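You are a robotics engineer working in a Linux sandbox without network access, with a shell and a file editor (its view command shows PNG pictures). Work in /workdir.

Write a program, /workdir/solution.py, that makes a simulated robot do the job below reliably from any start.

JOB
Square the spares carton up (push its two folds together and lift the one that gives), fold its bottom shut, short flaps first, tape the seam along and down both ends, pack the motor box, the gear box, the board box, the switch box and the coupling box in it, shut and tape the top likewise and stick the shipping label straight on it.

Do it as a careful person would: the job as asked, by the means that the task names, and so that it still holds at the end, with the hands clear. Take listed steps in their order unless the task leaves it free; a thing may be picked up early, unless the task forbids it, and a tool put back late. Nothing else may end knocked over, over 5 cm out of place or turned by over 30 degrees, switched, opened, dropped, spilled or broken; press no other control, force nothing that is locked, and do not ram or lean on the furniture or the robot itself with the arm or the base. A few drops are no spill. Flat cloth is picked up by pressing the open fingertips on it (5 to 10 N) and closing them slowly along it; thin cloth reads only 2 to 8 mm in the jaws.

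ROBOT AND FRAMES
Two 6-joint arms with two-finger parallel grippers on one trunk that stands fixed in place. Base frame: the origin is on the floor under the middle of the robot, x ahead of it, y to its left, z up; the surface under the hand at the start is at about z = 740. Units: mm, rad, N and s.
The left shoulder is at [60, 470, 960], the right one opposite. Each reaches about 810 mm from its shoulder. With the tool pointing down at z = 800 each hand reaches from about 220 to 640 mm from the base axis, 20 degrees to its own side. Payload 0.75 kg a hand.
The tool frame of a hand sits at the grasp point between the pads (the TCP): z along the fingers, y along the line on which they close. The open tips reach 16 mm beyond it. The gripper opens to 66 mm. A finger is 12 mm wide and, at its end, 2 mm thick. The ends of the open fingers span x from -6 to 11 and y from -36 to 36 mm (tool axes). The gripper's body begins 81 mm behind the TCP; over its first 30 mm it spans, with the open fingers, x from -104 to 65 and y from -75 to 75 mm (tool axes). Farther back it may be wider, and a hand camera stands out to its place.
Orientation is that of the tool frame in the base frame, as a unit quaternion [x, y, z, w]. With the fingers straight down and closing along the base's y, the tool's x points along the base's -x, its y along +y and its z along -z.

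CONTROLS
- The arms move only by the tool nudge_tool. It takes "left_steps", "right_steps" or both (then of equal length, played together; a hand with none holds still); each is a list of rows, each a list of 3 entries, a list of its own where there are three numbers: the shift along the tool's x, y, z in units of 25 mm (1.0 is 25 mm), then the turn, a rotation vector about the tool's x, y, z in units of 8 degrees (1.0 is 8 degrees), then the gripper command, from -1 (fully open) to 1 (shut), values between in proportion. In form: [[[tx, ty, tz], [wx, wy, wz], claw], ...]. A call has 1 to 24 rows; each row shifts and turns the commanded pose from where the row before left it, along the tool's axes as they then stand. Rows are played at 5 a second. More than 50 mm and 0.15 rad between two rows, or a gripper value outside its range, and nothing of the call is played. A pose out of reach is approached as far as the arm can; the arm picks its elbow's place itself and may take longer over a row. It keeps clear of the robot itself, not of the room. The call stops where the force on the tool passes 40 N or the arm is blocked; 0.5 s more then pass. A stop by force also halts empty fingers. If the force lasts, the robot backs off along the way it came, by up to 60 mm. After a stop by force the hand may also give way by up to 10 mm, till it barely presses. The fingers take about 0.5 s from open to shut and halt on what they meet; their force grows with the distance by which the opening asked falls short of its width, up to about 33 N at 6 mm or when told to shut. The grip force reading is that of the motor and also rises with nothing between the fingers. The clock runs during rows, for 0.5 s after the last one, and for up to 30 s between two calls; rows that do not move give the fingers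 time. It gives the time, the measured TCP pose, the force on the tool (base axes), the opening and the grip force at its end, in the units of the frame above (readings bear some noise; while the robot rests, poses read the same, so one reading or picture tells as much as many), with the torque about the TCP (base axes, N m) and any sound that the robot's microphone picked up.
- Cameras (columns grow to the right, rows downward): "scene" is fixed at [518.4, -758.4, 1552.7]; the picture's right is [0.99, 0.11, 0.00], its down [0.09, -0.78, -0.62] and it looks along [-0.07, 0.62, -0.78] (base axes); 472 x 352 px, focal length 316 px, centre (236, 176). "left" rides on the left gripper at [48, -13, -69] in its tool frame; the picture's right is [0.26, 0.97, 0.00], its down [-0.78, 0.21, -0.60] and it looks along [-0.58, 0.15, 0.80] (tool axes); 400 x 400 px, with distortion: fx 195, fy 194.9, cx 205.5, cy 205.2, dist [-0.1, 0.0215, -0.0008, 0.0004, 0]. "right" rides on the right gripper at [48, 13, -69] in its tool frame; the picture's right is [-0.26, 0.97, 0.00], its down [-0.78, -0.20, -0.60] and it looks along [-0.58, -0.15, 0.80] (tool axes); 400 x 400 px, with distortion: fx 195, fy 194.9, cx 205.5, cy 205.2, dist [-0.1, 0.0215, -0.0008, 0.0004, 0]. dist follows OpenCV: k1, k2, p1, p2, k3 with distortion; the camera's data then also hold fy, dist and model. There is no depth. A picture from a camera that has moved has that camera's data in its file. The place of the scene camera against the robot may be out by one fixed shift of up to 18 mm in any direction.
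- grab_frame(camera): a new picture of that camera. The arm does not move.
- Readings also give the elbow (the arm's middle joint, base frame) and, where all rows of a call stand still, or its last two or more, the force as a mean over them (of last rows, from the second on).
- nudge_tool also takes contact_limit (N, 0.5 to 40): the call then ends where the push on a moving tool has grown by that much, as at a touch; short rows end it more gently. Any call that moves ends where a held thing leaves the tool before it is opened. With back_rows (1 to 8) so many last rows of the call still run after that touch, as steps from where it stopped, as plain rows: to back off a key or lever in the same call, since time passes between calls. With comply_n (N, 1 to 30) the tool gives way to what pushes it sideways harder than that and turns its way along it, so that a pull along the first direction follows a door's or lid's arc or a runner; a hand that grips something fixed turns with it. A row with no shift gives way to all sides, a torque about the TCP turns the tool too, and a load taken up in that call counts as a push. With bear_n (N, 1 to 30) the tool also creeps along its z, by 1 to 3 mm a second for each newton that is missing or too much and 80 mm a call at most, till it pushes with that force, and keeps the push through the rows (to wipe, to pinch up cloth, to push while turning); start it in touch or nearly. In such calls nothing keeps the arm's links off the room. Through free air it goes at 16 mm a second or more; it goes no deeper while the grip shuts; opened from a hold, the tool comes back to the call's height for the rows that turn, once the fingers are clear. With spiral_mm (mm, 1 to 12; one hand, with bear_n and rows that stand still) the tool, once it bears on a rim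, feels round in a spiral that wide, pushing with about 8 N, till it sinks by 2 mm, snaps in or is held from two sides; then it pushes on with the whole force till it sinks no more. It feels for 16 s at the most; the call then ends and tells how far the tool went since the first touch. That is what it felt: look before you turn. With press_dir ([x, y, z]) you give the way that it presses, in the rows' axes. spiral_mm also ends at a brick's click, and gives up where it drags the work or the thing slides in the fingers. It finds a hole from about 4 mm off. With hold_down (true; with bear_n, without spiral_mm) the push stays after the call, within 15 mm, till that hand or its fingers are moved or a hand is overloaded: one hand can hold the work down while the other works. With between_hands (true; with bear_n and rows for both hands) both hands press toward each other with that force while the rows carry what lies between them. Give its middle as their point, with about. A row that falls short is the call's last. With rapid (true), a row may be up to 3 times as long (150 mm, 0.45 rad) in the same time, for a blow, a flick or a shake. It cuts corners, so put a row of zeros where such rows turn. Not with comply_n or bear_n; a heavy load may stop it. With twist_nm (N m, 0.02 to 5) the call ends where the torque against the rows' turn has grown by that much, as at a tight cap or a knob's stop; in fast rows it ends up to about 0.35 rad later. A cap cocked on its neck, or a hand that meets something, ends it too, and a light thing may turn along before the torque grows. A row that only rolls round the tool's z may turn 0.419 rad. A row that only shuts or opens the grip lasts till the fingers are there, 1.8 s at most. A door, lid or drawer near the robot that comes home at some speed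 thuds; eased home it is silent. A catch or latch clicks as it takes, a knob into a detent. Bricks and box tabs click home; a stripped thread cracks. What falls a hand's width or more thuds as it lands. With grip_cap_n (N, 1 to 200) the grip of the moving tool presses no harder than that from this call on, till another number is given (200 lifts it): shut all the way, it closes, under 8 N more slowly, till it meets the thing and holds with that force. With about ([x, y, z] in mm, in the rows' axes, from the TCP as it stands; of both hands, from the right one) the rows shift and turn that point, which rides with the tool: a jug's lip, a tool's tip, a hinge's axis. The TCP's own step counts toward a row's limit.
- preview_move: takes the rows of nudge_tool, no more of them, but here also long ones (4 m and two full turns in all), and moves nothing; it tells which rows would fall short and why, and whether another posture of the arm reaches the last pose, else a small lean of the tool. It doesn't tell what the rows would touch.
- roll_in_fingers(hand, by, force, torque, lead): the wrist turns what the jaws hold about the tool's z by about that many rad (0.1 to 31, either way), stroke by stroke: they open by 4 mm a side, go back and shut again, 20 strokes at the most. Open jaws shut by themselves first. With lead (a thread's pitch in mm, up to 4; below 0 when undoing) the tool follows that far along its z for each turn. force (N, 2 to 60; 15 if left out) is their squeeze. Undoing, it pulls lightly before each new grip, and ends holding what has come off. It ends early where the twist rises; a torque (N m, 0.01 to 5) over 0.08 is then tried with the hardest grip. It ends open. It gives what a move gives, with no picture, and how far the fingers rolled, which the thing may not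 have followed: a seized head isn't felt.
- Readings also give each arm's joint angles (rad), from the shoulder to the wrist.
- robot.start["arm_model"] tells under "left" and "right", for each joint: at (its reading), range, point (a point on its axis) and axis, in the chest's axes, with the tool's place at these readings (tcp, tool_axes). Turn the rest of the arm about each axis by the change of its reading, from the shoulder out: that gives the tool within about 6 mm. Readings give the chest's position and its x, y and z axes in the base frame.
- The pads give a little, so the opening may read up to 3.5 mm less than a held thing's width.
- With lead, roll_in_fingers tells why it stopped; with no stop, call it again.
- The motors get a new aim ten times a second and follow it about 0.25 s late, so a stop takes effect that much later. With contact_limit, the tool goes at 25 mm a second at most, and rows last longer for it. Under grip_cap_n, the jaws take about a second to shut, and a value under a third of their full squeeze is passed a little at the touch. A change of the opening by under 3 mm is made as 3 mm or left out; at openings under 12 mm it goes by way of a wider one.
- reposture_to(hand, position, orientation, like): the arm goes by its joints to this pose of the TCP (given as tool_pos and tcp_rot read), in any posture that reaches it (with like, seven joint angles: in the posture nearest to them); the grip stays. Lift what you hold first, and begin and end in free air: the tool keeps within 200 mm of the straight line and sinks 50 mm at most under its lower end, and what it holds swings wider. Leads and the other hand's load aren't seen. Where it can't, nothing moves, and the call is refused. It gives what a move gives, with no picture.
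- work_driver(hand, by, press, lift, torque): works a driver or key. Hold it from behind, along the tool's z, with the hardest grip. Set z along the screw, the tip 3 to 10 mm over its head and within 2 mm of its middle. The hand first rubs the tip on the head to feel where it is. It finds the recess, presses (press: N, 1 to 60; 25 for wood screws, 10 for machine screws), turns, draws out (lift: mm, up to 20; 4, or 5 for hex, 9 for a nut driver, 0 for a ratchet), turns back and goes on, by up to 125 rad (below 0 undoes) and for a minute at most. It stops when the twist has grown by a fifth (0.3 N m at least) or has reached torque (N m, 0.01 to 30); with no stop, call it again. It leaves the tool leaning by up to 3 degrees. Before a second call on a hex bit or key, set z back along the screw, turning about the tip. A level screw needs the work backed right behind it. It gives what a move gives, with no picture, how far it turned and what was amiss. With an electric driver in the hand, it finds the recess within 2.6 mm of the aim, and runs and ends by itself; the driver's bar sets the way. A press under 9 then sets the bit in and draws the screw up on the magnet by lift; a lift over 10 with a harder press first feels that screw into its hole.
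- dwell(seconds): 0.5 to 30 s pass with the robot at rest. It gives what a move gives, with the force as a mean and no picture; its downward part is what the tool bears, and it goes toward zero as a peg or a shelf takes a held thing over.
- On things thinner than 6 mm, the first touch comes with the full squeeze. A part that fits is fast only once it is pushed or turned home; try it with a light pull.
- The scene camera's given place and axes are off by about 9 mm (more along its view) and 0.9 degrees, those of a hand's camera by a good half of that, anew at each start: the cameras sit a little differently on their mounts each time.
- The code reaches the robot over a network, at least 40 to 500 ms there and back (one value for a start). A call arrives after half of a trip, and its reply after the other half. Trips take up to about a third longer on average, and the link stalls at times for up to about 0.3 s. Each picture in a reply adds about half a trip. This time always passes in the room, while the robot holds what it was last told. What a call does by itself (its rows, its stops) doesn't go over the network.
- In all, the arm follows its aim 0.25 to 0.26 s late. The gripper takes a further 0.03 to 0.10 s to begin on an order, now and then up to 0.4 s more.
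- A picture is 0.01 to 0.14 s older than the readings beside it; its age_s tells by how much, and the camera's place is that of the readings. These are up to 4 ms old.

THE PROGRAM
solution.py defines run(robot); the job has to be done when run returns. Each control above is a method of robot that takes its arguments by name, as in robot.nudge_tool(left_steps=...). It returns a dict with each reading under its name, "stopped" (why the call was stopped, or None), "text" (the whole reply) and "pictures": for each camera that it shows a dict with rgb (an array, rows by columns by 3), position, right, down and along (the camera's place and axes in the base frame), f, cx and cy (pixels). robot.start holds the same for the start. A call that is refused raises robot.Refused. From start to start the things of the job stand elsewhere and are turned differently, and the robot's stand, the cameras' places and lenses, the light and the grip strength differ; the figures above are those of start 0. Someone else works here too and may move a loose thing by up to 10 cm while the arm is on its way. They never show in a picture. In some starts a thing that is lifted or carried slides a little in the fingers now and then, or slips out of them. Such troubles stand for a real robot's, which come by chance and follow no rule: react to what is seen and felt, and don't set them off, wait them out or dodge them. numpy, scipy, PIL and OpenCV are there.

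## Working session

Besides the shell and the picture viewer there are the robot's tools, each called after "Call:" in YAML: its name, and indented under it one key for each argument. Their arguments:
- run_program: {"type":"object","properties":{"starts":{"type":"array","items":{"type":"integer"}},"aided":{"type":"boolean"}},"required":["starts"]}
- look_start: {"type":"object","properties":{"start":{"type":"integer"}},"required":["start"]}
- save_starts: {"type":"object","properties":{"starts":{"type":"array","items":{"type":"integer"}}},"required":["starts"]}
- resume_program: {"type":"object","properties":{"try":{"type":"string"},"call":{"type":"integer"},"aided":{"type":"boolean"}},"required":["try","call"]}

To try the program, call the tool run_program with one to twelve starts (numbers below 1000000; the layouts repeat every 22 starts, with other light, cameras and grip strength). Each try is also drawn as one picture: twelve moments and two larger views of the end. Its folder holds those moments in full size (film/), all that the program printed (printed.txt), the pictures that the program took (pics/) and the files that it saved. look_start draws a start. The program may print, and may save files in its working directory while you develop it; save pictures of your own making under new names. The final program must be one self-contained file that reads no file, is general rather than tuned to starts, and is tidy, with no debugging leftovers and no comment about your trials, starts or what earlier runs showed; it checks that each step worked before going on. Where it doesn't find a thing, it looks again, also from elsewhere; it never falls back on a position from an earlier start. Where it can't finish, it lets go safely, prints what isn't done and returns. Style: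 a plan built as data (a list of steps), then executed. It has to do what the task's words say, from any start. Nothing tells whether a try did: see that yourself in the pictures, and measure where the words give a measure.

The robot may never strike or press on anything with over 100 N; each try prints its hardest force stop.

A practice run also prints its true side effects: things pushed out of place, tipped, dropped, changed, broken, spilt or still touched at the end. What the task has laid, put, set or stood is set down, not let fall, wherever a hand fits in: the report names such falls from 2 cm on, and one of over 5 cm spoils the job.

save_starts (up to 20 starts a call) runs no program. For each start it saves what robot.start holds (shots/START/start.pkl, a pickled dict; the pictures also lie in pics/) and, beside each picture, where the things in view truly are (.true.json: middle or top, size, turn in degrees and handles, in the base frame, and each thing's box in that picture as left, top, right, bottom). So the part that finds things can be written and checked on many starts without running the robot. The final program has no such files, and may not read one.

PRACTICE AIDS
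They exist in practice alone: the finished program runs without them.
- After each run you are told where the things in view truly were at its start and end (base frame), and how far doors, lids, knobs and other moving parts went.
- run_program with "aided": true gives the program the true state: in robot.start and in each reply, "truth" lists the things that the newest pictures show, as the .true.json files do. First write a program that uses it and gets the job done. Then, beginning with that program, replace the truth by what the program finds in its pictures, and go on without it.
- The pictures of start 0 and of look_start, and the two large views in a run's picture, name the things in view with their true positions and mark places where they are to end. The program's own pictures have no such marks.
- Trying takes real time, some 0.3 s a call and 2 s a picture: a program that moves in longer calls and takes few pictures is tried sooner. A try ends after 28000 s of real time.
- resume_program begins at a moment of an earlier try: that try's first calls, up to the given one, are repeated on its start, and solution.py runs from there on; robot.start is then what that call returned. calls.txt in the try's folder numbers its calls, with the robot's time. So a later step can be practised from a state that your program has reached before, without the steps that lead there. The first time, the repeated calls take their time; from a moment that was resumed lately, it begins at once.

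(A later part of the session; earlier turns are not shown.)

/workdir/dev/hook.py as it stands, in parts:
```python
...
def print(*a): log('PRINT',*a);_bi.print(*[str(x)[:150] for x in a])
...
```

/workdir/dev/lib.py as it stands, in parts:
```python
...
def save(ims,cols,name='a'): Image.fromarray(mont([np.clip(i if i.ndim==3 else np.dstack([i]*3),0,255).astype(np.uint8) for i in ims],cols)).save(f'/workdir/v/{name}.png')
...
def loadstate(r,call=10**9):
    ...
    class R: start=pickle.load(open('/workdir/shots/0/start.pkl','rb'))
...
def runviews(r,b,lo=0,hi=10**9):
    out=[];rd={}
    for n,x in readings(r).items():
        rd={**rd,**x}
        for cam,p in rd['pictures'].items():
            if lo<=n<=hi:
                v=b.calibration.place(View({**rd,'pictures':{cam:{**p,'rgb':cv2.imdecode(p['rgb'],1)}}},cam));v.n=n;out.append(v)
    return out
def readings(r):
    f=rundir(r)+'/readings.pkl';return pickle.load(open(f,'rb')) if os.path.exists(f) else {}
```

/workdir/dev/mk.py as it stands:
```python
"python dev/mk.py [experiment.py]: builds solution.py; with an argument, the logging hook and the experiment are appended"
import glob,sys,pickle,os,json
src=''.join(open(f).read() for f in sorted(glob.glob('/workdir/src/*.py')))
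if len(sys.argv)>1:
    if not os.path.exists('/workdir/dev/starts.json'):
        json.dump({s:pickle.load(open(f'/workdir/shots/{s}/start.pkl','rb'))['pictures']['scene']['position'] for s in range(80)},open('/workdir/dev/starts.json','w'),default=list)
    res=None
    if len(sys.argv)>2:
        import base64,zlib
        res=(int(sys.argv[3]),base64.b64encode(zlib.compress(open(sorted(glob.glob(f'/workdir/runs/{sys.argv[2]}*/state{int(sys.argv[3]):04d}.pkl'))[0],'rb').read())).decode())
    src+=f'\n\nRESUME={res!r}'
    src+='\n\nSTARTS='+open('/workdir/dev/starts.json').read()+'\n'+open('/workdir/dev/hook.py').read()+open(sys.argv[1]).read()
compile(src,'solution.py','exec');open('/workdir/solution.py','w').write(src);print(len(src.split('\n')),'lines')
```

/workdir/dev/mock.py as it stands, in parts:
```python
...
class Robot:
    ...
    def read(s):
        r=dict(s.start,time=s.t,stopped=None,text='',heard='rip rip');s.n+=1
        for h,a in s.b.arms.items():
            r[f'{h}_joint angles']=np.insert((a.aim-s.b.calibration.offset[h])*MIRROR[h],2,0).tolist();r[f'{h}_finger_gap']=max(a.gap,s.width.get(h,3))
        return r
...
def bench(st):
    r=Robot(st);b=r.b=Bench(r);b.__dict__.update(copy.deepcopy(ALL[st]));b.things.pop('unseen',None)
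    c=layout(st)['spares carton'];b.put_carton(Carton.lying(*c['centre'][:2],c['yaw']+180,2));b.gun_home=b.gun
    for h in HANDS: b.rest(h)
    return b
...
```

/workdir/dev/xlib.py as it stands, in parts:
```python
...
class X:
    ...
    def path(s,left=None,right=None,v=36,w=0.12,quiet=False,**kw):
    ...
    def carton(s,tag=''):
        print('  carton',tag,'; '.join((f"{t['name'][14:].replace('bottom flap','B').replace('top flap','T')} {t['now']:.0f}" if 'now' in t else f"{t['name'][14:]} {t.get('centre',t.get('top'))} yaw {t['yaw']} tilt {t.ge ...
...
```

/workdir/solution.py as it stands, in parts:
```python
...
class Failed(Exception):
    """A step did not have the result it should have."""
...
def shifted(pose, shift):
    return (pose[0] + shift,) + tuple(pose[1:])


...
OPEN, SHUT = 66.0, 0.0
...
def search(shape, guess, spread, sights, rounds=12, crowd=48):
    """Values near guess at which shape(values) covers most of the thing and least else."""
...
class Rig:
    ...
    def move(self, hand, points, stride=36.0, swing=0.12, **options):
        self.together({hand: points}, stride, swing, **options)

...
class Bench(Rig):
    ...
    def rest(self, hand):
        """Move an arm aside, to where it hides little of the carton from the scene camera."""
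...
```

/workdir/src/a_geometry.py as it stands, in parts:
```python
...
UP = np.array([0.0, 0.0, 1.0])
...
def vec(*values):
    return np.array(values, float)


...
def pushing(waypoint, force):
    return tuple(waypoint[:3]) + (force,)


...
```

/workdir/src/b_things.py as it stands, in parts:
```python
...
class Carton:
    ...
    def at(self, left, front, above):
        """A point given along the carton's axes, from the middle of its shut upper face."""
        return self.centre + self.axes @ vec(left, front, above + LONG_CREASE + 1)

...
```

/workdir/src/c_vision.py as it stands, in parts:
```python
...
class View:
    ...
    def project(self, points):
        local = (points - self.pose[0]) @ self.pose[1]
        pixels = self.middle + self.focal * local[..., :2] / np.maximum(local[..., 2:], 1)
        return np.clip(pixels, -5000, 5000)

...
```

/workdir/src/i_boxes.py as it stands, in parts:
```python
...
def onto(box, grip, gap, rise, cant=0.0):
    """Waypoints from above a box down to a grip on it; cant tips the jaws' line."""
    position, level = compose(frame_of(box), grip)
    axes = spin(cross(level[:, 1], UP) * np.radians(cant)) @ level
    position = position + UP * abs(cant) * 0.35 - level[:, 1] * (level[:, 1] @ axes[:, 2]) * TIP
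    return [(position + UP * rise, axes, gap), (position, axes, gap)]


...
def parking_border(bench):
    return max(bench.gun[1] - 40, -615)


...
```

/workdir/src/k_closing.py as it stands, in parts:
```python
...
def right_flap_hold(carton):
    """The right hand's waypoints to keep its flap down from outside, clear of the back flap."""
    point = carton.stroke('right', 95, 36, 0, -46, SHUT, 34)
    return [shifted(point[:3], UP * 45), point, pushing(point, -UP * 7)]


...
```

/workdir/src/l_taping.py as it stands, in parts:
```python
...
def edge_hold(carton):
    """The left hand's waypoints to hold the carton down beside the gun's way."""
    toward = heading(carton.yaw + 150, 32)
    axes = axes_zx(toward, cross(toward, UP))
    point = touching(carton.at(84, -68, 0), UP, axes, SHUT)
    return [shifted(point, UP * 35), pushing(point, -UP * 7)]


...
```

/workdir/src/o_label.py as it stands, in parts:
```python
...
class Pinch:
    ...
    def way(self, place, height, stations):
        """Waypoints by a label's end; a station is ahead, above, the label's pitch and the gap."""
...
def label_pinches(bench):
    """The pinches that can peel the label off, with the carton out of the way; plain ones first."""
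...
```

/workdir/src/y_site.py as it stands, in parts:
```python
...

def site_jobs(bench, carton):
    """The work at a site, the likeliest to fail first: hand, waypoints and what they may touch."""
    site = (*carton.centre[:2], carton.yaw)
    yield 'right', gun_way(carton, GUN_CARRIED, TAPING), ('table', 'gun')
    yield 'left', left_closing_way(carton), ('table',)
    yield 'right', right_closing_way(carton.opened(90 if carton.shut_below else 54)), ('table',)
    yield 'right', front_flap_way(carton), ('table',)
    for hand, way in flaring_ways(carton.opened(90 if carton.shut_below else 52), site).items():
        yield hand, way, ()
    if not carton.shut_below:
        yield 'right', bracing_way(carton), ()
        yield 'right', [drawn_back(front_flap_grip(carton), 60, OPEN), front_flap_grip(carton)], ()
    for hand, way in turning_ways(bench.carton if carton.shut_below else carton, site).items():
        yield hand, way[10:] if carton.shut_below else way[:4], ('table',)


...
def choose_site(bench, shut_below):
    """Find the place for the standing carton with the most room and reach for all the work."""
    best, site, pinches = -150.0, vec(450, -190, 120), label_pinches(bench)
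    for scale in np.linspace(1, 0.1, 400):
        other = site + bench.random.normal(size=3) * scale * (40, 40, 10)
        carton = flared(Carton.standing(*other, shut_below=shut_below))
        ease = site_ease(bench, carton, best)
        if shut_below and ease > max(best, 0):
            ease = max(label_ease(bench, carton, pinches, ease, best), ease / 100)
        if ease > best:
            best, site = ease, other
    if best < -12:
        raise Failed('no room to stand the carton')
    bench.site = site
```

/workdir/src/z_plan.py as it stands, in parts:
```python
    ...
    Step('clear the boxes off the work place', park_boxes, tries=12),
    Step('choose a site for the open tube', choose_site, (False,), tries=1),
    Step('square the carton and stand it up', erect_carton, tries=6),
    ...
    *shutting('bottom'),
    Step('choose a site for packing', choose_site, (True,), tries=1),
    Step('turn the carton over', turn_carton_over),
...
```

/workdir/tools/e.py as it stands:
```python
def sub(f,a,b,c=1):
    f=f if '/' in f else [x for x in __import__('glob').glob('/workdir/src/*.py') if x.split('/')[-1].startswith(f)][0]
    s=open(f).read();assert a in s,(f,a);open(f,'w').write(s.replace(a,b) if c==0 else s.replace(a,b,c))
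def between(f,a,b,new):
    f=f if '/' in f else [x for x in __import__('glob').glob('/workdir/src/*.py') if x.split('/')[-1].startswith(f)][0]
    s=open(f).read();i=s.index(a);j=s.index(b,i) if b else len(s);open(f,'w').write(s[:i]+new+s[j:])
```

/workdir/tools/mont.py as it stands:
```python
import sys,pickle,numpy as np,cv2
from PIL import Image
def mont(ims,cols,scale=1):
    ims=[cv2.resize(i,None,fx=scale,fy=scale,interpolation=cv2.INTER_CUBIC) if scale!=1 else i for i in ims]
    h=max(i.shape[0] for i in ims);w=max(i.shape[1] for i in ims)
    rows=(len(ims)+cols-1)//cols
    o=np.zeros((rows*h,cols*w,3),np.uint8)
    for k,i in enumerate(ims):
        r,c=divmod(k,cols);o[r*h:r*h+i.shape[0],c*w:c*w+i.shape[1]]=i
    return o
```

```bash
cd /workdir && python - <<'E'
import sys;sys.path.insert(0,'tools')
from e import *
sub('y_','''    best, site, pinches = -150.0, vec(450, -190, 120), label_pinches(bench)
    for scale in np.linspace(1, 0.1, 400):''','''    best, site, pinches = -150.0, BETWEEN_THE_ARMS, label_pinches(bench)
    for scale in (0, *np.linspace(1, 0.1, 400)):''')
sub('y_','''def site_jobs(bench, carton):''','''BETWEEN_THE_ARMS = vec(452, -200, 125)


def site_jobs(bench, carton):''')
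sub('z_',"choose_site, (False,), tries=1)","choose_site, (False,))")
sub('z_',"choose_site, (True,), tries=1)","choose_site, (True,))")
sub('l_','''    """The left hand's waypoints to hold the carton down beside the gun's way."""''','''    """The left hand's waypoints to hold the carton down beside the gun's way.

    The packed carton's own weight helps, so a light touch does for it.
    """''')
sub('l_',"pushing(point, -UP * 7)]","pushing(point, -UP * (4 if carton.shut_below else 7))]")
E
cat > /tmp/f.py <<'E'
exec(open('/workdir/dev/lib.py').read())
ims=[]
for s in (68,70,71,73,74,75,76,77,78,79):
    r=f'115_start{s}';R=readings(r);b=loadstate(r);T=b.truth;n=max(R);x=R[n]
    c=T['spares carton'];l=T['shipping label']
    print(s,'carton',c['centre'],c['yaw'],c['tilt'],'label',l['centre'],l['yaw'],l.get('tilt'),l['foot_top_z'],'dyaw',(l['yaw']-c['yaw']+45)%90-45,'rel',(vec(*l['centre'])-b.carton.at(0,0,0))@b.carton.axes)
    v=[v for v in runviews(r,b,n,n)][0];u=np.rint(v.project(b.carton.centre[None])[0]).astype(int)
    im=cv2.imdecode(x['pictures']['scene']['rgb'],1);im=np.pad(im,((70,70),(70,70),(0,0)))[u[1]:u[1]+140,u[0]:u[0]+140]
    ims.append(cv2.resize(im,(390,390),interpolation=cv2.INTER_CUBIC))
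save(ims,4)
E
python /tmp/f.py; cat src/o_label.py src/n_packing.py
```

```text
68 carton [511.0, -161.0, 792.0] -56.0 90 label [403.0, -230.0, 845.0] -146.0 0 [845.0, 845.0] dyaw 0.0 rel [ 9.1 41.6  2. ]
70 carton [523.0, -145.0, 792.0] -56.0 90 label [412.0, -222.0, 845.0] -145.0 0 [845.0, 845.0] dyaw 1.0 rel [ 9.1 51.4  2. ]
71 carton [532.0, -148.0, 792.0] -55.0 90 label [497.0, -179.0, 845.0] -144.0 0 [844.0, 845.0] dyaw 1.0 rel [ -0.1 -42.2   2. ]
73 carton [520.0, -155.0, 792.0] -55.0 90 label [415.0, -232.0, 845.0] -145.0 0 [845.0, 845.0] dyaw 0.0 rel [-0.5 39.9  2. ]
74 carton [526.0, -146.0, 792.0] -54.0 90 label [422.0, -221.0, 845.0] -143.0 0 [845.0, 845.0] dyaw 1.0 rel [ 7.4 44.9  2. ]
75 carton [516.0, -120.0, 792.0] -53.0 90 label [408.0, -196.0, 845.0] -143.0 0 [845.0, 845.0] dyaw 0.0 rel [13.4 46.6  2. ]
76 carton [517.0, -156.0, 792.0] -52.0 90 label [472.0, -174.0, 845.0] 38.0 0 [845.0, 845.0] dyaw 0.0 rel [ 12.8 -43.3   2. ]
77 carton [521.0, -151.0, 792.0] -56.0 90 label [486.0, -171.0, 845.0] -146.0 0 [845.0, 845.0] dyaw 0.0 rel [  7.4 -40.9   2. ]
78 carton [503.0, -177.0, 792.0] -59.0 90 label [381.0, -224.0, 845.0] -149.0 0 [845.0, 845.0] dyaw 0.0 rel [27.6 46.9  2. ]
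79 carton [519.0, -155.0, 792.0] -56.0 90 label [409.0, -229.0, 845.0] -145.0 0 [845.0, 845.0] dyaw 1.0 rel [ 5.2 46.9  2. ]


# --------------------------------------------------------- steps: the label

PINCHED = 15.0
HANGING_LABEL = np.array([[0, 0, TIP, 95.0]])
LABEL_SPOTS = [(along, aside, turned) for along in (0, 20, -20, 40, -40) for aside in (43, -43)
               for turned in (180, 0)]
FIRST_DABS = [(48, 0), (32, 0), (16, 0), (2, 0)]
ALL_DABS = [(along * sense, aside) for aside, sense in ((0, -1), (26, 1), (-26, -1))
            for along in np.linspace(-49, 49, 8)]


@dataclass
class Pinch:
    """How the label's end is held: hand and wrist, which way up, how far from the side and above."""
    hand: str
    flips: tuple
    roll: int
    lean: float
    pitch: float

    def way(self, place, height, stations):
        """Waypoints by a label's end; a station is ahead, above, the label's pitch and the gap."""
        side, way = heading(place[2] + 90), []
        for ahead, above, pitch, gap in stations:
            onward = heading(place[2], pitch)
            axes = axes_zy(onward * cos(self.lean) + side * sin(self.lean),
                           cross(onward, side) * self.roll)
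            point = vec(*place[:2], height + above)
            point += heading(place[2]) * (ahead + PINCHED - LABEL_SIZE[0] / 2)
            way.append((point - axes[:, 2] * TIP, axes, gap))
        return way

    def peeling(self, label):
        steep = max(self.pitch, 38)
        grip, *lift = self.way(label, TABLE + FEEDER_SIZE[2], [
            (0, 2, self.pitch, 34), (0, 12, self.pitch, SHUT), (10, 45, steep, SHUT),
            (15, 85, steep, SHUT), (15, 125, 30, SHUT)])
        return [shifted(drawn_back(grip, 45, 34), UP * 30), drawn_back(grip, 25, 34), grip] + lift

    def laying(self, carton, place):
        return self.way(place, carton.at(0, 0, 0)[2], [
            (0, 100, 22, SHUT), (0, 50, 22, SHUT), (0, 30, 28, SHUT), (-2, 12, 36, SHUT),
            (-2, 13, 36, 16), (-35, 15, 36, 16), (-55, 45, 36, 16)])


def label_place(carton, spot):
    return vec(*carton.at(*spot[:2], 0)[:2], carton.yaw + spot[2])


def dabbing_ways(carton, hand, place, dabs):
    """Ways for a fingertip to press on points of the label, one after the other."""
    centre = vec(*place[:2], carton.at(0, 0, 0)[2])
    for more, dip in itertools.product((0, 35, -35), (55, 36)):
        toward = bearing(centre - SHOULDER[hand]) + more
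        axes, way = axes_zy(heading(toward, dip), heading(toward + 90)), []
        for dab in dabs:
            point = touching(centre + yawed(place[2]) @ vec(*dab, 0), UP, axes, SHUT)
            way += [shifted(point, UP * 9)] + [pushing(point, -UP * 9)] * 2 + [shifted(point, UP * 9)]
        yield [shifted(way[0], UP * 40)] + way + [shifted(way[-1], UP * 40)]


def label_pinches(bench):
    """The pinches that can peel the label off, with the carton out of the way; plain ones first."""
    pinches = [Pinch(hand, (flipped,), roll, lean, pitch)
               for pitch, lean, hand, roll, flipped in itertools.product(
                   (25, 40, 55), (0, 20, -20, 40, -40, 55, -55), HANDS, (-1, 1), EITHER_WRIST)]
    return [pinch for pinch in pinches if bench.ease(
        pinch.hand, pinch.peeling(bench.label), ['feeder'], ('arm', 'carton'), pinch.flips) > 5]


def plan_label(bench, pinches, margin):
    """A pinch, a place on the shut carton and the other hand's way, with that margin; or None."""
    carton = bench.carton
    pinches = {(pinch.hand, pinch.flips, pinch.roll, pinch.lean): pinch for pinch in pinches[::-1]
               if bench.ease(pinch.hand, pinch.peeling(bench.label), ['feeder'],
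                             flips=pinch.flips) > margin}
    for spot, pinch in itertools.product(LABEL_SPOTS, sorted(
            pinches.values(), key=lambda pinch: 2 * pinch.pitch + abs(pinch.lean))):
        place, other = label_place(carton, spot), OTHER[pinch.hand]
        way = pinch.laying(carton, place)
        if bench.ease(pinch.hand, way, ['carton'], flips=pinch.flips) > margin:
            holder = bench.path_through(pinch.hand, way[3:], pinch.flips)[0][0]
            balls = bench.arms[pinch.hand].balls(holder, 16)
            for dabs in dabbing_ways(carton, other, place, FIRST_DABS):
                bounds = dabs[:3:2] + dabs[-3::2]
                if bench.ease(other, bounds, ['carton'], flips=UPRIGHT) > margin:
                    path = bench.path_through(other, bounds, UPRIGHT)[0]
                    if room_to_balls(bench.arms[other].balls(path, SHUT), balls).min() > 18:
                        return pinch, place, dabs
    return None


def see_fed_label(bench):
    views, feeder = [], bench.things['feeder']
    for height in (240, 330):
        views += [bench.peek(feeder[1][0], height), bench.look('scene')]
        label = find_label(views, cells_near(feeder, 120))
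        if label is not None:
            bench.put_label(label)
            return
    raise Failed('there is no label on the feeder')


def see_laid_label(bench):
    views, floor = [], bench.carton.at(0, 0, 0)[2]
    for height in (220, 300):
        views += [bench.peek(bench.carton.at(0, 0, 0), height), bench.look('scene')]
        match = locate(lambda v: [corners(box_block(LABEL_SIZE + (0.4,), *v, floor))], bench.label,
                       (15, 15, 8), [Sight.of(view, 'white') for view in views])
        if match.good(0.6, 30):
            bench.label = match.values
            return
    raise Failed('the label does not show on the carton')


def peel_label(bench, pinch):
    hand, way = pinch.hand, pinch.peeling(bench.label)
    bench.rest(OTHER[hand])
    bench.enter(hand, way, pinch.flips)
    bench.settle(hand)
    bench.move(hand, way[1:3], 8)
    bench.settle(hand)
    bench.grip(hand, SHUT)
    bench.move(hand, way[3:], 7, 0.06)
    bench.arms[hand].hold(HANGING_LABEL)


def lay_label(bench):
    """One hand lays the label on a long flap; the other holds it down while the first lets go."""
    see_standing(bench)
    see_fed_label(bench)
    pinches = label_pinches(bench)
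    plan = (plan_label(bench, pinches, 14) or plan_label(bench, pinches, 3)
            or plan_label(bench, [replace(pinch, flips=EITHER_WRIST) for pinch in pinches], 0))
    if not plan:
        raise Failed('no hand can take the label to the carton')
    pinch, place, dabs = plan
    hand, other, way = pinch.hand, OTHER[pinch.hand], pinch.laying(bench.carton, place)
    peel_label(bench, pinch)
    bench.enter(hand, way, pinch.flips)
    bench.settle(hand)
    bench.arms[hand].hold(NOTHING)
    bench.move(hand, way[1:4], 7, 0.06)
    bench.enter(other, dabs, UPRIGHT)
    bench.move(other, dabs[1:-2], 7)
    bench.move(hand, way[4:5] * 2 + way[5:], 5)
    bench.move(other, dabs[-2:], 10)
    bench.label = place
    for hand in HANDS:
        bench.rest(hand)
    see_standing(bench)
    see_laid_label(bench)


def press_label(bench):
    choices = [(hand, way) for hand in HANDS[::-1]
               for way in dabbing_ways(bench.carton, hand, bench.label, ALL_DABS)]
    hand, way = max(choices, key=lambda choice: min(
        25, bench.ease(*choice, ['carton'], flips=UPRIGHT)))
    bench.make_way(hand, way)
    bench.enter(hand, way, UPRIGHT)
    bench.move(hand, way[1:], 9)
    see_laid_label(bench)
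    for hand in HANDS:
        bench.rest(hand)
    see_standing(bench)
    askew = abs((bench.label[2] - bench.carton.yaw + 90) % 180 - 90)
    if askew > 5:
        raise Failed(f'the label is {askew:.0f} degrees askew')


# ----------------------------------------------------------- steps: packing

STACK_PLACES, PACKING_HEIGHT = (48.0, -48.0), 215.0


def lower_stack(bench, name):
    """The stack to put a box on, so that both stay as low as can be when all are in."""
    waiting = [name] + [other for other in BOXES if other in bench.things and other != name]
    heights = vec(*(size_of(bench.things[other][0])[2] for other in waiting))
    return min(itertools.product((0, 1), repeat=len(waiting)), key=lambda stacks: round(max(
        bench.stacks[stack] + heights[np.equal(stacks, stack)].sum() for stack in (0, 1))))[0]


def stack_places(carton, size, stack, height):
    """A box on a stack of that height, turned in each of four ways."""
    return [box_block(size, *carton.at(STACK_PLACES[stack], 0, 0)[:2], carton.yaw + more,
                      TABLE + 2 * BOARD + height) for more in (0, 180, 90, 270)]


def enter_carton(bench, hand, name, carry):
    """Line the hand up with the opening, which is barely wider, and go in between the flaps."""
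    before = bench.carton
    see_standing(bench, (), views=[bench.look(hand, 2)])
    turned = bench.carton.axes @ before.axes.T
    carry.place = np.vstack([bench.carton.centre + turned @ (carry.place[0] - before.centre),
                             carry.place[1:] @ turned.T])
    above, down = onto(carry.place, carry.grip, SHUT, carry.rise)
    rim = bench.carton.at(0, 0, FLAP)[2] - down[0][2]
    bench.move(hand, [above, shifted(down, UP * (rim - 48))], 18)
    bench.settle(hand)
    bench.move(hand, [shifted(down, UP * (rim - 94))], 7)
    if bench.lag(hand)[2] > 8:
        bench.move(hand, [above], 18)
        raise Failed('the hand caught on a flap')


def pack_box(bench, name):
    stack, size = lower_stack(bench, name), size_of(bench.things[name][0])
    places = stack_places(bench.carton, size, stack, bench.stacks[stack])
    carry = plan_carry(bench, 'right', name, places, GRIP_STYLES,
                       PACKING_HEIGHT - bench.stacks[stack], 3, ('table', 'carton'))
    if not carry:
        drag_box(bench, name, ['right'])
        raise Failed(f'the {name} had to be dragged into reach first')
    try:
        carry_box(bench, 'right', name, carry, (bring_box, enter_carton, set_box_down))
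    except Failed:
        offset = (bench.things[name][0][0] - bench.carton.centre) @ bench.carton.axes
        if abs(offset[0]) > LENGTH / 2 or abs(offset[1]) > WIDTH / 2:
            raise
        print(f'the {name} slipped into the carton')
    bench.stacks[stack] += size[2]
    del bench.things[name]
```

View /workdir/v/a.png

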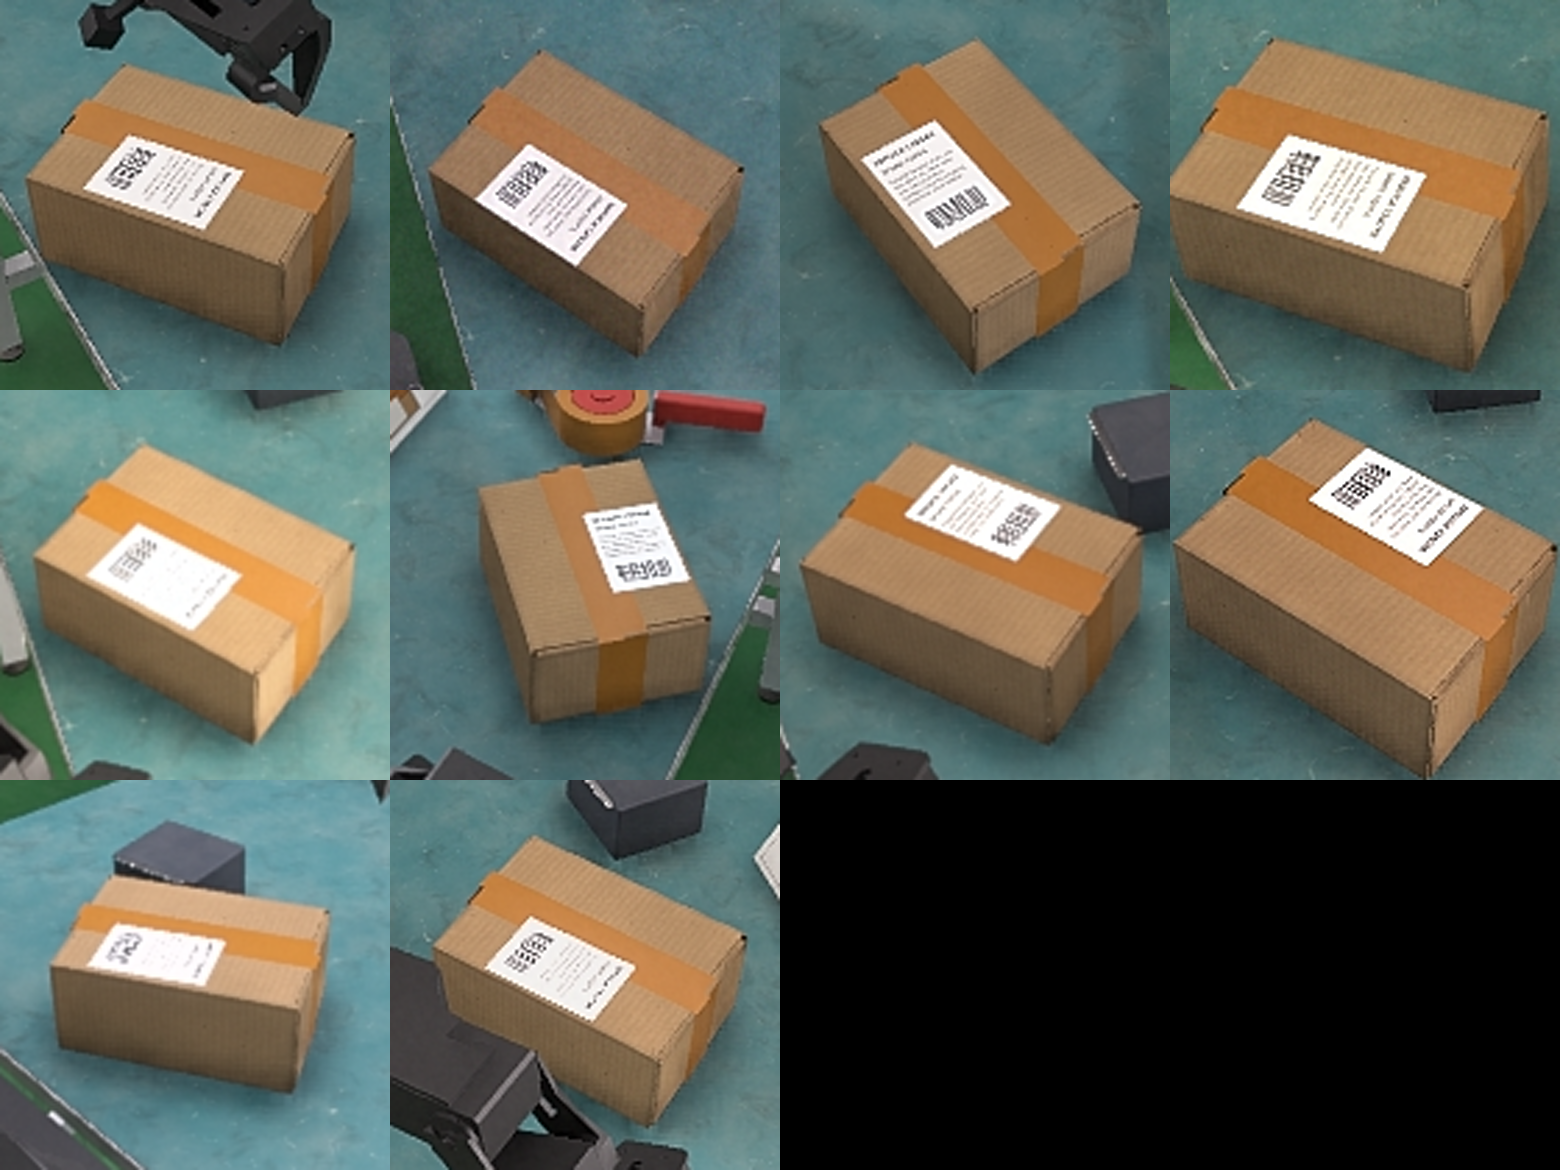

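```bash
cd /workdir && python dev/mk.py && python - <<'E'
import ast,re,collections
s=open('solution.py').read();t=ast.parse(s)
words=collections.Counter(re.findall(r'[A-Za-z_]\w*',s))
names=set()
for n in ast.walk(t):
    if isinstance(n,(ast.FunctionDef,ast.ClassDef)): names.add(n.name)
    if isinstance(n,ast.Name) and isinstance(n.ctx,ast.Store): names.add(n.id)
    if isinstance(n,ast.Attribute) and isinstance(n.ctx,ast.Store): names.add(n.attr)
    if isinstance(n,ast.alias): names.add(n.asname or n.name)
print('once:',[n for n in names if words[n]<2])
for f in ast.walk(t):
    if isinstance(f,ast.FunctionDef):
        st={n.id for n in ast.walk(f) if isinstance(n,ast.Name) and isinstance(n.ctx,ast.Store)}|{a.arg for a in f.args.args}
        ld={n.id for n in ast.walk(f) if isinstance(n,ast.Name) and isinstance(n.ctx,ast.Load)}
        u=st-ld-{'_','self'}
        if u: print('unused in',f.name,u)
print('long',[(i+1,len(l)) for i,l in enumerate(s.split('\n')) if len(l)>105])
print([l for l in s.split('\n') if '#' in l and not l.startswith('# ---')])
print([l.strip() for l in s.split('\n') if re.search(r'truth|open\(|pickle|trial|earlier|debug|TODO|sleep',l)])
E
sed -n 1,30p src/a_geometry.py; cat src/h_prepare.py; (python dev/mock.py 0 12 2>&1 | tail -4)
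```

```text
3142 lines
once: ['__post_init__']
unused in set_box_down {'above'}
unused in enter_carton {'name'}
long [(1211, 107), (1817, 106)]
["# The tape gun's frame: x from the handle to the roller, z along the roll's axle.", '# The widest side to grip and the cants to try, from the safest kind of grip to the riskiest.']
['"""A tube that an earlier try has let go has sagged again, or has landed on its end."""', 'trial = copy.copy(bench)', 'trial.things = dict(bench.things)', 'trial.put_carton(replace(carton, upper=(90,) * 4))', 'if min(ease, worth) > floor and plan_label(trial, pinches, margin):']
"""Erect, tape, pack, close and label the spares carton with two arms.

Lengths are in mm. Joint angles are in rad, all other angles in degrees.
A pose is (position, axes), with the frame's axes as the columns of a matrix.
"""
import copy
import itertools
import re
from dataclasses import dataclass, replace

import cv2
import numpy as np
from scipy.ndimage import map_coordinates, uniform_filter1d
from scipy.optimize import least_squares
from scipy.spatial.transform import Rotation

HANDS = ('left', 'right')
OTHER = {'left': 'right', 'right': 'left'}
TABLE = 740.0
UP = np.array([0.0, 0.0, 1.0])
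SIGNS = np.array(list(itertools.product((-1.0, 1.0), repeat=3)))
LATTICE = np.array(list(itertools.product((-1.0, 0.0, 1.0), repeat=3)))


class Failed(Exception):
    """A step did not have the result it should have."""


class Slipped(Failed):
    """A held thing has left the fingers."""


# ------------------------------------------------------ steps: preparation

def varied_postures(bench, hand, target, count):
    """Postures that all show the target to the hand's camera, yet differ in every joint."""
    toward, choices = bearing(SHOULDER[hand] - target), []
    for attempt in range(3000):
        if len(choices) > 80:
            break
        yaw, dip, distance, roll = bench.random.uniform((-75, 35, 290, -2.2),
                                                        (75, 80, 480 + attempt / 10, 2.2))
        point = looking(hand, target + heading(toward + yaw, -dip) * distance, target, roll)
        path, slack = bench.path_through(hand, [point], [bench.random.random() < 0.4])
        if slack > 30 and bench.room(hand, path, OPEN).min() > 35:
            choices.append(path[0])
    if not choices:
        raise Failed(f'the {hand} camera cannot get near the carton')
    chosen = [bench.arms[hand].aim]
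    for _ in range(count):
        def merit(q):
            differences = np.abs(np.array(chosen) - q) * vec(2, 1, 1, 1, 1.5, 0.8)
            novelty = np.linalg.norm(differences[1:], axis=1).min(initial=1.8)
            return novelty - 0.5 * np.abs(q - chosen[-1]).max()
        chosen.append(max(choices, key=merit))
    return chosen[1:]


def calibrate(bench):
    """Learn the errors of the joints and cameras from several views of the flat carton."""
    for hand in HANDS:
        bench.rest(hand)
    try:
        flat = find_flat_carton([bench.look('scene')])
    except Failed:
        flat = find_flat_carton([bench.peek(vec(450, -330, TABLE), 350), bench.look('scene')])
        bench.rest('right')
    bench.put_carton(Carton.lying(*flat, FLAT_OPENING))
    views = []
    for hand in HANDS:
        for q in varied_postures(bench, hand, bench.carton.centre, 5):
            bench.travel(hand, q, OPEN)
            views.append(bench.look(hand))
        bench.rest(hand)
    views.append(bench.look('scene'))
    if norm((find_flat_carton(views[-1:]) - flat) * (1, 1, 3)) > 8:
        raise Failed('the carton was moved meanwhile')
    bench.calibration.balance(views, flat_carton(flat))
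    calibration = copy.copy(bench.calibration)
    flat = calibration.solve(views, flat)
    for hand, arm in bench.arms.items():
        arm.aim = arm.aim + calibration.offset[hand] - bench.calibration.offset[hand]
    bench.calibration = calibration
    bench.put_carton(Carton.lying(*flat, FLAT_OPENING))


def survey(bench):
    """Find the table's edges, the tape gun, the label and the boxes."""
    y, views = bench.carton.centre[1], [bench.look('scene')]
    targets = {'right': [(450, y - 560), (520, y - 250), (520, y + 120)],
               'left': [(560, y + 250), (480, 170)]}
    for spread in (0, 90):
        for hand, places in targets.items():
            for place in places:
                target = vec(*(place + bench.random.uniform(-spread, spread, 2)), TABLE)
                views.append(bench.peek(target, hand=hand))
            bench.rest(hand)
        missing = take_stock(bench, views)
        if not missing:
            del bench.things['unseen']
            return
    raise Failed('not found: ' + ', '.join(missing))


def take_stock(bench, views):
    """Enter what the views show into the bench; gives the names of what they do not show."""
    for name in ('gun', 'feeder', *BOXES):
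        bench.things.pop(name, None)
    bare = top_view(views, 'table', 0)
    bench.depth = table_depth(bare)
    bench.things['leaflet'] = find_leaflet(views, bare, bench.depth)
    gun = find_gun(views, bench.depth > 0)
    if gun is not None:
        bench.put_gun(gun)
        bench.gun_home = gun
    label = find_label(views, (bench.depth > 10) & ~cells_near(bench.loose(), 0))
    if label is not None:
        bench.put_label(label)
    for name, (_, size) in BOXES.items():
        bench.see_box(name, views, 0, [size])
    clutter = smooth(top_view(views, 'clutter', 0), 30) > 0.5
    bench.clear = (bench.depth > 0) & (~clutter | cells_near(bench.loose(), 45))
    return [name for name in ('gun', 'feeder', *BOXES) if name not in bench.things]
   command 56 off left
peek left [122.2  -4.   95.6]
peek right [-88.4  89.9  90.5]
12 park_ 161/1 choos 0/7 erect 74/17 flare 21/0 fold_ 44/0 fold_ 9/0 fold_ 24/0 fold_ 35/0 bring 21/0 roll_ 10/0 tape_ 42/0 tape_ 19/0 retur 23/0 mend_ 18/0 choos 0/12 turn_ 50/0 flare 23/0 pack_ 35/0 pack_ 32/0 pack_ 30/0 pack_ 33/0 pack_ 31/0 fold_ 32/0 fold_ 9/0 fold_ 18/0 fold_ 36/0 bring 20/0 roll_ 10/0 tape_ 42/0 tape_ 19/0 retur 23/0 mend_ 17/0 lay_l 54/1 press 50/0 | total 1075 calls 433 rep 6
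```

```bash
cd /workdir && grep -n -B2 -A12 "def set_box_down" src/i_boxes.py; sed -n '1211p;1817p' solution.py; grep -n -B3 -A14 "an earlier try" src/j_erect.py; grep -n "for hand in HANDS:$" -A1 src/*.py | grep -c "bench.rest(hand)"
```

```text
135-
136-
137:def set_box_down(bench, hand, name, carry):
138-    above, down = onto(carry.place, carry.grip, SHUT, carry.rise)
139-    bench.move(hand, [shifted(down, UP * 16)], 16)
140-    check_held(bench, hand, name, carry)
141-    bench.move(hand, [shifted(down, UP * -2.5)], 5)
142-    bench.grip(hand, loosened(carry.width))
143-    bench.arms[hand].hold(NOTHING)
144-    bench.shift(hand, UP * 30, 10)
145-    bench.shift(hand, UP * (carry.rise - 28), 25)
146-
147-
148-def carry_box(bench, hand, name, carry, stages=(bring_box, set_box_down)):
149-    """Take a box through the stages. If it falls, find it again; if a stage fails, put it back."""
                stages = {hand: [(*stage[0][:2], stage[0][2] * share) for share in (0.4, 0.6, 0.8)] + stage
    for room, border in (62, bench.gun[1] - 40), (62, parking_border(bench)), (48, parking_border(bench)):
216-
217-
218-def erect_carton(bench):
219:    """A tube that an earlier try has let go has sagged again, or has landed on its end."""
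220-    before = bench.carton
221-    try:
222-        if before.axes[2, 2] < 0.5:
223-            see_lying(bench, doubt=(8, 8, 3, 14), opening=min(before.opening, 30))
224-    except Failed:
225-        bench.put_carton(Carton.standing(*bench.site).opened(50))
226-        try:
227-            see_standing(bench, doubt=(25, 25, 10))
228-        except Failed:
229-            bench.put_carton(before)
230-            raise
231-    if bench.carton.axes[2, 2] > 0.5:
232-        return
233-    square_carton(bench)
5
```

```bash
cd /workdir && grep -n -B2 -A3 "for room, border in" src/i_boxes.py && python - <<'E'
import sys;sys.path.insert(0,'tools')
from e import *
sub('i_','''    above, down = onto(carry.place, carry.grip, SHUT, carry.rise)
    bench.move(hand, [shifted(down, UP * 16)], 16)''','''    down = onto(carry.place, carry.grip, SHUT, carry.rise)[1]
    bench.move(hand, [shifted(down, UP * 16)], 16)''')
sub('i_','''    for room, border in (62, bench.gun[1] - 40), (62, parking_border(bench)), (48, parking_border(bench)):''',
'''    for room, border in ((62, bench.gun[1] - 40), (62, parking_border(bench)),
                         (48, parking_border(bench))):''')
sub('f_','''                stages = {hand: [(*stage[0][:2], stage[0][2] * share) for share in (0.4, 0.6, 0.8)] + stage
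                          for hand, stage in stages.items()}''','''                stages = {hand: [(*stage[0][:2], stage[0][2] * share) for share in (0.4, 0.6, 0.8)]
                          + stage for hand, stage in stages.items()}''')
sub('j_','''"""A tube that an earlier try has let go has sagged again, or has landed on its end."""''',
'''"""Square the carton and stand it up; one that has slipped lies sagged, or stands on its end."""''')
sub('n_','''        bench.move(hand, [above], 18)
        raise Failed('the hand caught on a flap')''','''        bench.move(hand, [above], 18)
        raise Failed(f'the hand with the {name} caught on a flap')''')
E
python dev/mk.py && mkdir -p keep && cp solution.py keep/A.py && (python dev/mock.py 5 2>&1 | tail -1 | cut -c1-60,380-)
```

```text
245-    """Lists of places out of the way, nearest to the right arm first; the roomiest list first."""
246-    size, shoulder = size_of(bench.things[name][0]), SHOULDER['right'][:2]
247:    for room, border in (62, bench.gun[1] - 40), (62, parking_border(bench)), (48, parking_border(bench)):
248-        spots = [spot for spot in free_spots(bench, name, room) if spot[1] < border - 5]
249-        spots.sort(key=lambda spot: norm(spot - shoulder))
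250-        yield [box_block(size, *spot, bearing(spot - shoulder) + more)
3143 lines
5 park_ 192/1 choos 0/13 erect 64/1 flare 21/0 fold_ 44/0 fotal 1081 calls 438 rep 4
```

Call:
run_program:
  starts: [80,81,82,83,84,85,86,87,88,89,90,91]
  aided: false

```text
start 80: the program ran to its end; ended at 1317 s after 682 calls; force stops 0; side effects: none; picture: runs/117_start80/film.png
truly, at the start (base frame, mm): spares carton middle [414.0, -289.0, 742.0], turned -78.0 degrees; motor box middle [402.0, 13.0, 763.0], turned -177.0 degrees; spares carton inside top [370.0, -298.0, 828.0], turned -78.0 degrees; gear box middle [377.0, 154.0, 756.0], turned 53.0 degrees; board box middle [502.0, -97.0, 751.0], turned 133.0 degrees; switch box middle [488.0, 154.0, 753.0], turned -109.0 degrees; coupling box middle [595.0, -192.0, 755.0], turned -19.0 degrees; shipping label middle [599.0, 60.0, 815.0], turned -103.0 degrees; spares carton back wall middle [449.0, -455.0, 752.0], turned to 178.0 degrees (shut 90.0, open 0.0); spares carton front bottom flap middle [322.0, -308.0, 742.0], turned to 0.0 degrees (shut 90.0, open 0.0); spares carton back bottom flap middle [357.0, -475.0, 752.0], turned to 0.0 degrees (shut 90.0, open 0.0); spares carton left wall middle [407.0, -255.0, 749.0], turned to 2.0 degrees (shut 90.0, open 0.0); spares carton left bottom flap middle [319.0, -273.0, 749.0], turned to 0.0 degrees (shut 90.0, open 0.0); spares carton front top flap middle [506.0, -270.0, 742.0], turned to 0.0 degrees (shut 90.0, open 0.0); spares carton back top flap middle [541.0, -436.0, 752.0], turned to 0.0 degrees (shut 90.0, open 0.0); spares carton left top flap middle [495.0, -236.0, 749.0], turned to 0.0 degrees (shut 90.0, open 0.0)
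truly, at the end (base frame, mm): spares carton middle [523.0, -162.0, 792.0], turned -57.0 degrees; shipping label middle [412.0, -234.0, 845.0], turned -147.0 degrees; spares carton right top flap middle [494.0, -279.0, 839.0], turned to 89.8 degrees (shut 90.0, open 0.0); spares carton back top flap middle [417.0, -239.0, 843.0], turned to 90.1 degrees (shut 90.0, open 0.0); spares carton back wall middle [381.0, -263.0, 792.0], turned to 92.2 degrees (shut 90.0, open 0.0); spares carton right wall middle [519.0, -315.0, 792.0], turned to 87.8 degrees (shut 90.0, open 0.0); spares carton front top flap middle [487.0, -186.0, 843.0], turned to 90.0 degrees (shut 90.0, open 0.0); spares carton left top flap middle [410.0, -146.0, 839.0], turned to 89.8 degrees (shut 90.0, open 0.0)
truly, parts that move: spares carton back wall turns from 90 (shut) to 0 (open) degrees: 178 at the start, 48.8 to 178 on the way, 92.2 at the end; spares carton front bottom flap turns from 90 (shut) to 0 (open) degrees: 0 at the start, -7.7 to 90.3 on the way, 90 at the end; spares carton back bottom flap turns from 90 (shut) to 0 (open) degrees: 0 at the start, -8.6 to 90.3 on the way, 90 at the end; spares carton left wall turns from 90 (shut) to 0 (open) degrees: 2 at the start, 2 to 131.2 on the way, 87.8 at the end; spares carton left bottom flap turns from 90 (shut) to 0 (open) degrees: 0 at the start, -3.6 to 101.8 on the way, 89.7 at the end; spares carton front top flap turns from 90 (shut) to 0 (open) degrees: 0 at the start, -8.6 to 90.3 on the way, 90 at the end; spares carton back top flap turns from 90 (shut) to 0 (open) degrees: 0 at the start, -7.1 to 90.3 on the way, 90.1 at the end; spares carton left top flap turns from 90 (shut) to 0 (open) degrees: 0 at the start, -1.3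 to 90 on the way, 89.8 at the end
done

start 81: the program ran to its end; ended at 664 s after 382 calls; force stops 0; side effects: none; picture: runs/117_start81/film.png
truly, at the start (base frame, mm): spares carton middle [361.0, -123.0, 742.0], turned -69.0 degrees; motor box middle [486.0, 218.0, 763.0], turned -83.0 degrees; spares carton inside top [320.0, -139.0, 828.0], turned -69.0 degrees; gear box middle [387.0, 188.0, 756.0], turned -2.0 degrees; board box middle [570.0, -48.0, 751.0], turned -55.0 degrees; switch box middle [481.0, 101.0, 753.0], turned 37.0 degrees; coupling box middle [348.0, 74.0, 755.0], turned -76.0 degrees; shipping label middle [608.0, 135.0, 815.0], turned -68.0 degrees; spares carton left wall middle [349.0, -90.0, 749.0], turned to 2.0 degrees (shut 90.0, open 0.0); spares carton left bottom flap middle [265.0, -122.0, 749.0], turned to 0.0 degrees (shut 90.0, open 0.0); spares carton front bottom flap middle [274.0, -157.0, 742.0], turned to 0.0 degrees (shut 90.0, open 0.0); spares carton left top flap middle [433.0, -58.0, 749.0], turned to 0.0 degrees (shut 90.0, open 0.0); spares carton front top flap middle [449.0, -90.0, 742.0], turned to 0.0 degrees (shut 90.0, open 0.0); spares carton back wall middle [422.0, -282.0, 752.0], turned to 178.0 degrees (shut 90.0, open 0.0); spares carton back bottom flap middle [334.0, -315.0, 752.0], turned to 0.0 degrees (shut 90.0, open 0.0); spares carton back top flap middle [509.0, -249.0, 752.0], turned to 0.0 degrees (shut 90.0, open 0.0)
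truly, at the end (base frame, mm): spares carton middle [370.0, -250.0, 876.0], turned -50.0 degrees; motor box middle [413.0, -840.0, 763.0], turned 133.0 degrees; spares carton inside top [436.0, -194.0, 921.0], turned -50.0 degrees; gear box middle [506.0, -721.0, 756.0], turned -31.0 degrees; board box middle [309.0, -840.0, 751.0], turned -57.0 degrees; switch box middle [401.0, -736.0, 753.0], turned 141.0 degrees; coupling box middle [294.0, -735.0, 755.0], turned -50.0 degrees; shipping label middle [608.0, 135.0, 815.0], turned -68.0 degrees; spares carton front bottom flap middle [396.0, -228.0, 953.0], turned to 53.1 degrees (shut 90.0, open 0.0); spares carton right bottom flap middle [490.0, -256.0, 924.0], turned to 88.9 degrees (shut 90.0, open 0.0); spares carton right wall middle [517.0, -290.0, 876.0], turned to 87.8 degrees (shut 90.0, open 0.0); spares carton back bottom flap middle [480.0, -165.0, 953.0], turned to 53.3 degrees (shut 90.0, open 0.0); spares carton left bottom flap middle [386.0, -137.0, 924.0], turned to 88.9 degrees (shut 90.0, open 0.0); spares carton front top flap middle [371.0, -249.0, 783.0], turned to 1.5 degrees (shut 90.0, open 0.0); spares carton right top flap middle [516.0, -290.0, 787.0], turned to -0.0 degrees (shut 90.0, open 0.0); spares carton back wall middle [507.0, -143.0, 876.0], turned to 92.2 degrees (shut 90.0, open 0.0)
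truly, parts that move: spares carton left wall turns from 90 (shut) to 0 (open) degrees: 2 at the start, 2 to 130.2 on the way, 87.8 at the end; spares carton left bottom flap turns from 90 (shut) to 0 (open) degrees: 0 at the start, -1.4 to 96.9 on the way, 88.9 at the end; spares carton front bottom flap turns from 90 (shut) to 0 (open) degrees: 0 at the start, -8.2 to 90.3 on the way, 53.1 at the end; spares carton left top flap turns from 90 (shut) to 0 (open) degrees: 0 at the start, -0.8 to 0.4 on the way, -0.7 at the end; spares carton front top flap turns from 90 (shut) to 0 (open) degrees: 0 at the start, 0 to 2.3 on the way, 1.5 at the end; spares carton back wall turns from 90 (shut) to 0 (open) degrees: 178 at the start, 49.8 to 178 on the way, 92.2 at the end; spares carton back bottom flap turns from 90 (shut) to 0 (open) degrees: 0 at the start, -8.5 to 90.3 on the way, 53.3 at the end; spares carton back top flap turns from 90 (shut) to 0 (open) degrees: 0 at the start, -1.3 to 0.8 on the way, -1 at the end
trouble in "clear the boxes off the work place": the coupling box was not where it had been
trouble in "clear the boxes off the work place": the coupling box was not where it had been
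trouble in "clear the boxes off the work place": the coupling box was not where it had been
trouble in "clear the boxes off the work place": the coupling box was not where it had been
trouble in "tape the bottom": stopped in row 3 (right hand): the held thing left the tool; the commanded pose is now the measured one
not done: tape the bottom; put the tape gun back; check the tape on the bottom; choose a site for packing; turn the carton over; spread the long flaps; pack the motor box; pack the gear box; pack the board box; pack the switch box; pack the coupling box; fold the top shut; take the tape gun; tape the top; check the tape on the top; lay the label on; press the label down

start 82: the program ran to its end; ended at 581 s after 280 calls; force stops 3, the hardest at 47 N; side effects: none; picture: runs/117_start82/film.png
truly, at the start (base frame, mm): motor box middle [425.0, 81.0, 763.0], turned 68.0 degrees; spares carton inside top [458.0, -168.0, 828.0], turned -89.0 degrees; gear box middle [441.0, 279.0, 756.0], turned -73.0 degrees; board box middle [565.0, 140.0, 751.0], turned -166.0 degrees; switch box middle [673.0, -172.0, 753.0], turned 74.0 degrees; coupling box middle [540.0, 42.0, 755.0], turned -25.0 degrees; shipping label middle [696.0, 148.0, 815.0], turned -91.0 degrees; spares carton left bottom flap middle [413.0, -134.0, 749.0], turned to 0.0 degrees (shut 90.0, open 0.0); spares carton front bottom flap middle [409.0, -169.0, 742.0], turned to 0.0 degrees (shut 90.0, open 0.0); spares carton left wall middle [502.0, -133.0, 749.0], turned to 2.0 degrees (shut 90.0, open 0.0); spares carton back bottom flap middle [412.0, -339.0, 752.0], turned to 0.0 degrees (shut 90.0, open 0.0); spares carton back wall middle [506.0,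 -338.0, 752.0], turned to 178.0 degrees (shut 90.0, open 0.0); spares carton left top flap middle [592.0, -131.0, 749.0], turned to 0.0 degrees (shut 90.0, open 0.0); spares carton front top flap middle [597.0, -166.0, 742.0], turned to 0.0 degrees (shut 90.0, open 0.0); spares carton back top flap middle [599.0, -336.0, 752.0], turned to 0.0 degrees (shut 90.0, open 0.0)
truly, at the end (base frame, mm): spares carton middle [405.0, -265.0, 876.0], turned -46.0 degrees; motor box middle [413.0, -702.0, 763.0], turned 147.0 degrees; spares carton inside top [468.0, -205.0, 921.0], turned -46.0 degrees; gear box middle [506.0, -781.0, 756.0], turned -34.0 degrees; board box middle [538.0, -689.0, 751.0], turned -25.0 degrees; switch box middle [642.0, -658.0, 753.0], turned -18.0 degrees; shipping label middle [696.0, 148.0, 815.0], turned -91.0 degrees; spares carton front bottom flap middle [401.0, -268.0, 970.0], turned to -6.5 degrees (shut 90.0, open 0.0); spares carton right bottom flap middle [525.0, -264.0, 923.0], turned to 90.7 degrees (shut 90.0, open 0.0); spares carton right wall middle [554.0, -296.0, 876.0], turned to 87.7 degrees (shut 90.0, open 0.0); spares carton left bottom flap middle [411.0, -147.0, 945.0], turned to 59.8 degrees (shut 90.0, open 0.0); spares carton back bottom flap middle [532.0, -153.0, 970.0], turned to 5.1 degrees (shut 90.0, open 0.0); spares carton front top flap middle [405.0, -265.0, 783.0], turned to 0.1 degrees (shut 90.0, open 0.0); spares carton left wall middle [386.0, -119.0, 876.0], turned to 87.7 degrees (shut 90.0, open 0.0); spares carton right top flap middle [554.0, -296.0, 786.0], turned to 0.0 degrees (shut 90.0, open 0.0); spares carton back wall middle [535.0, -150.0, 876.0], turned to 92.3 degrees (shut 90.0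, open 0.0)
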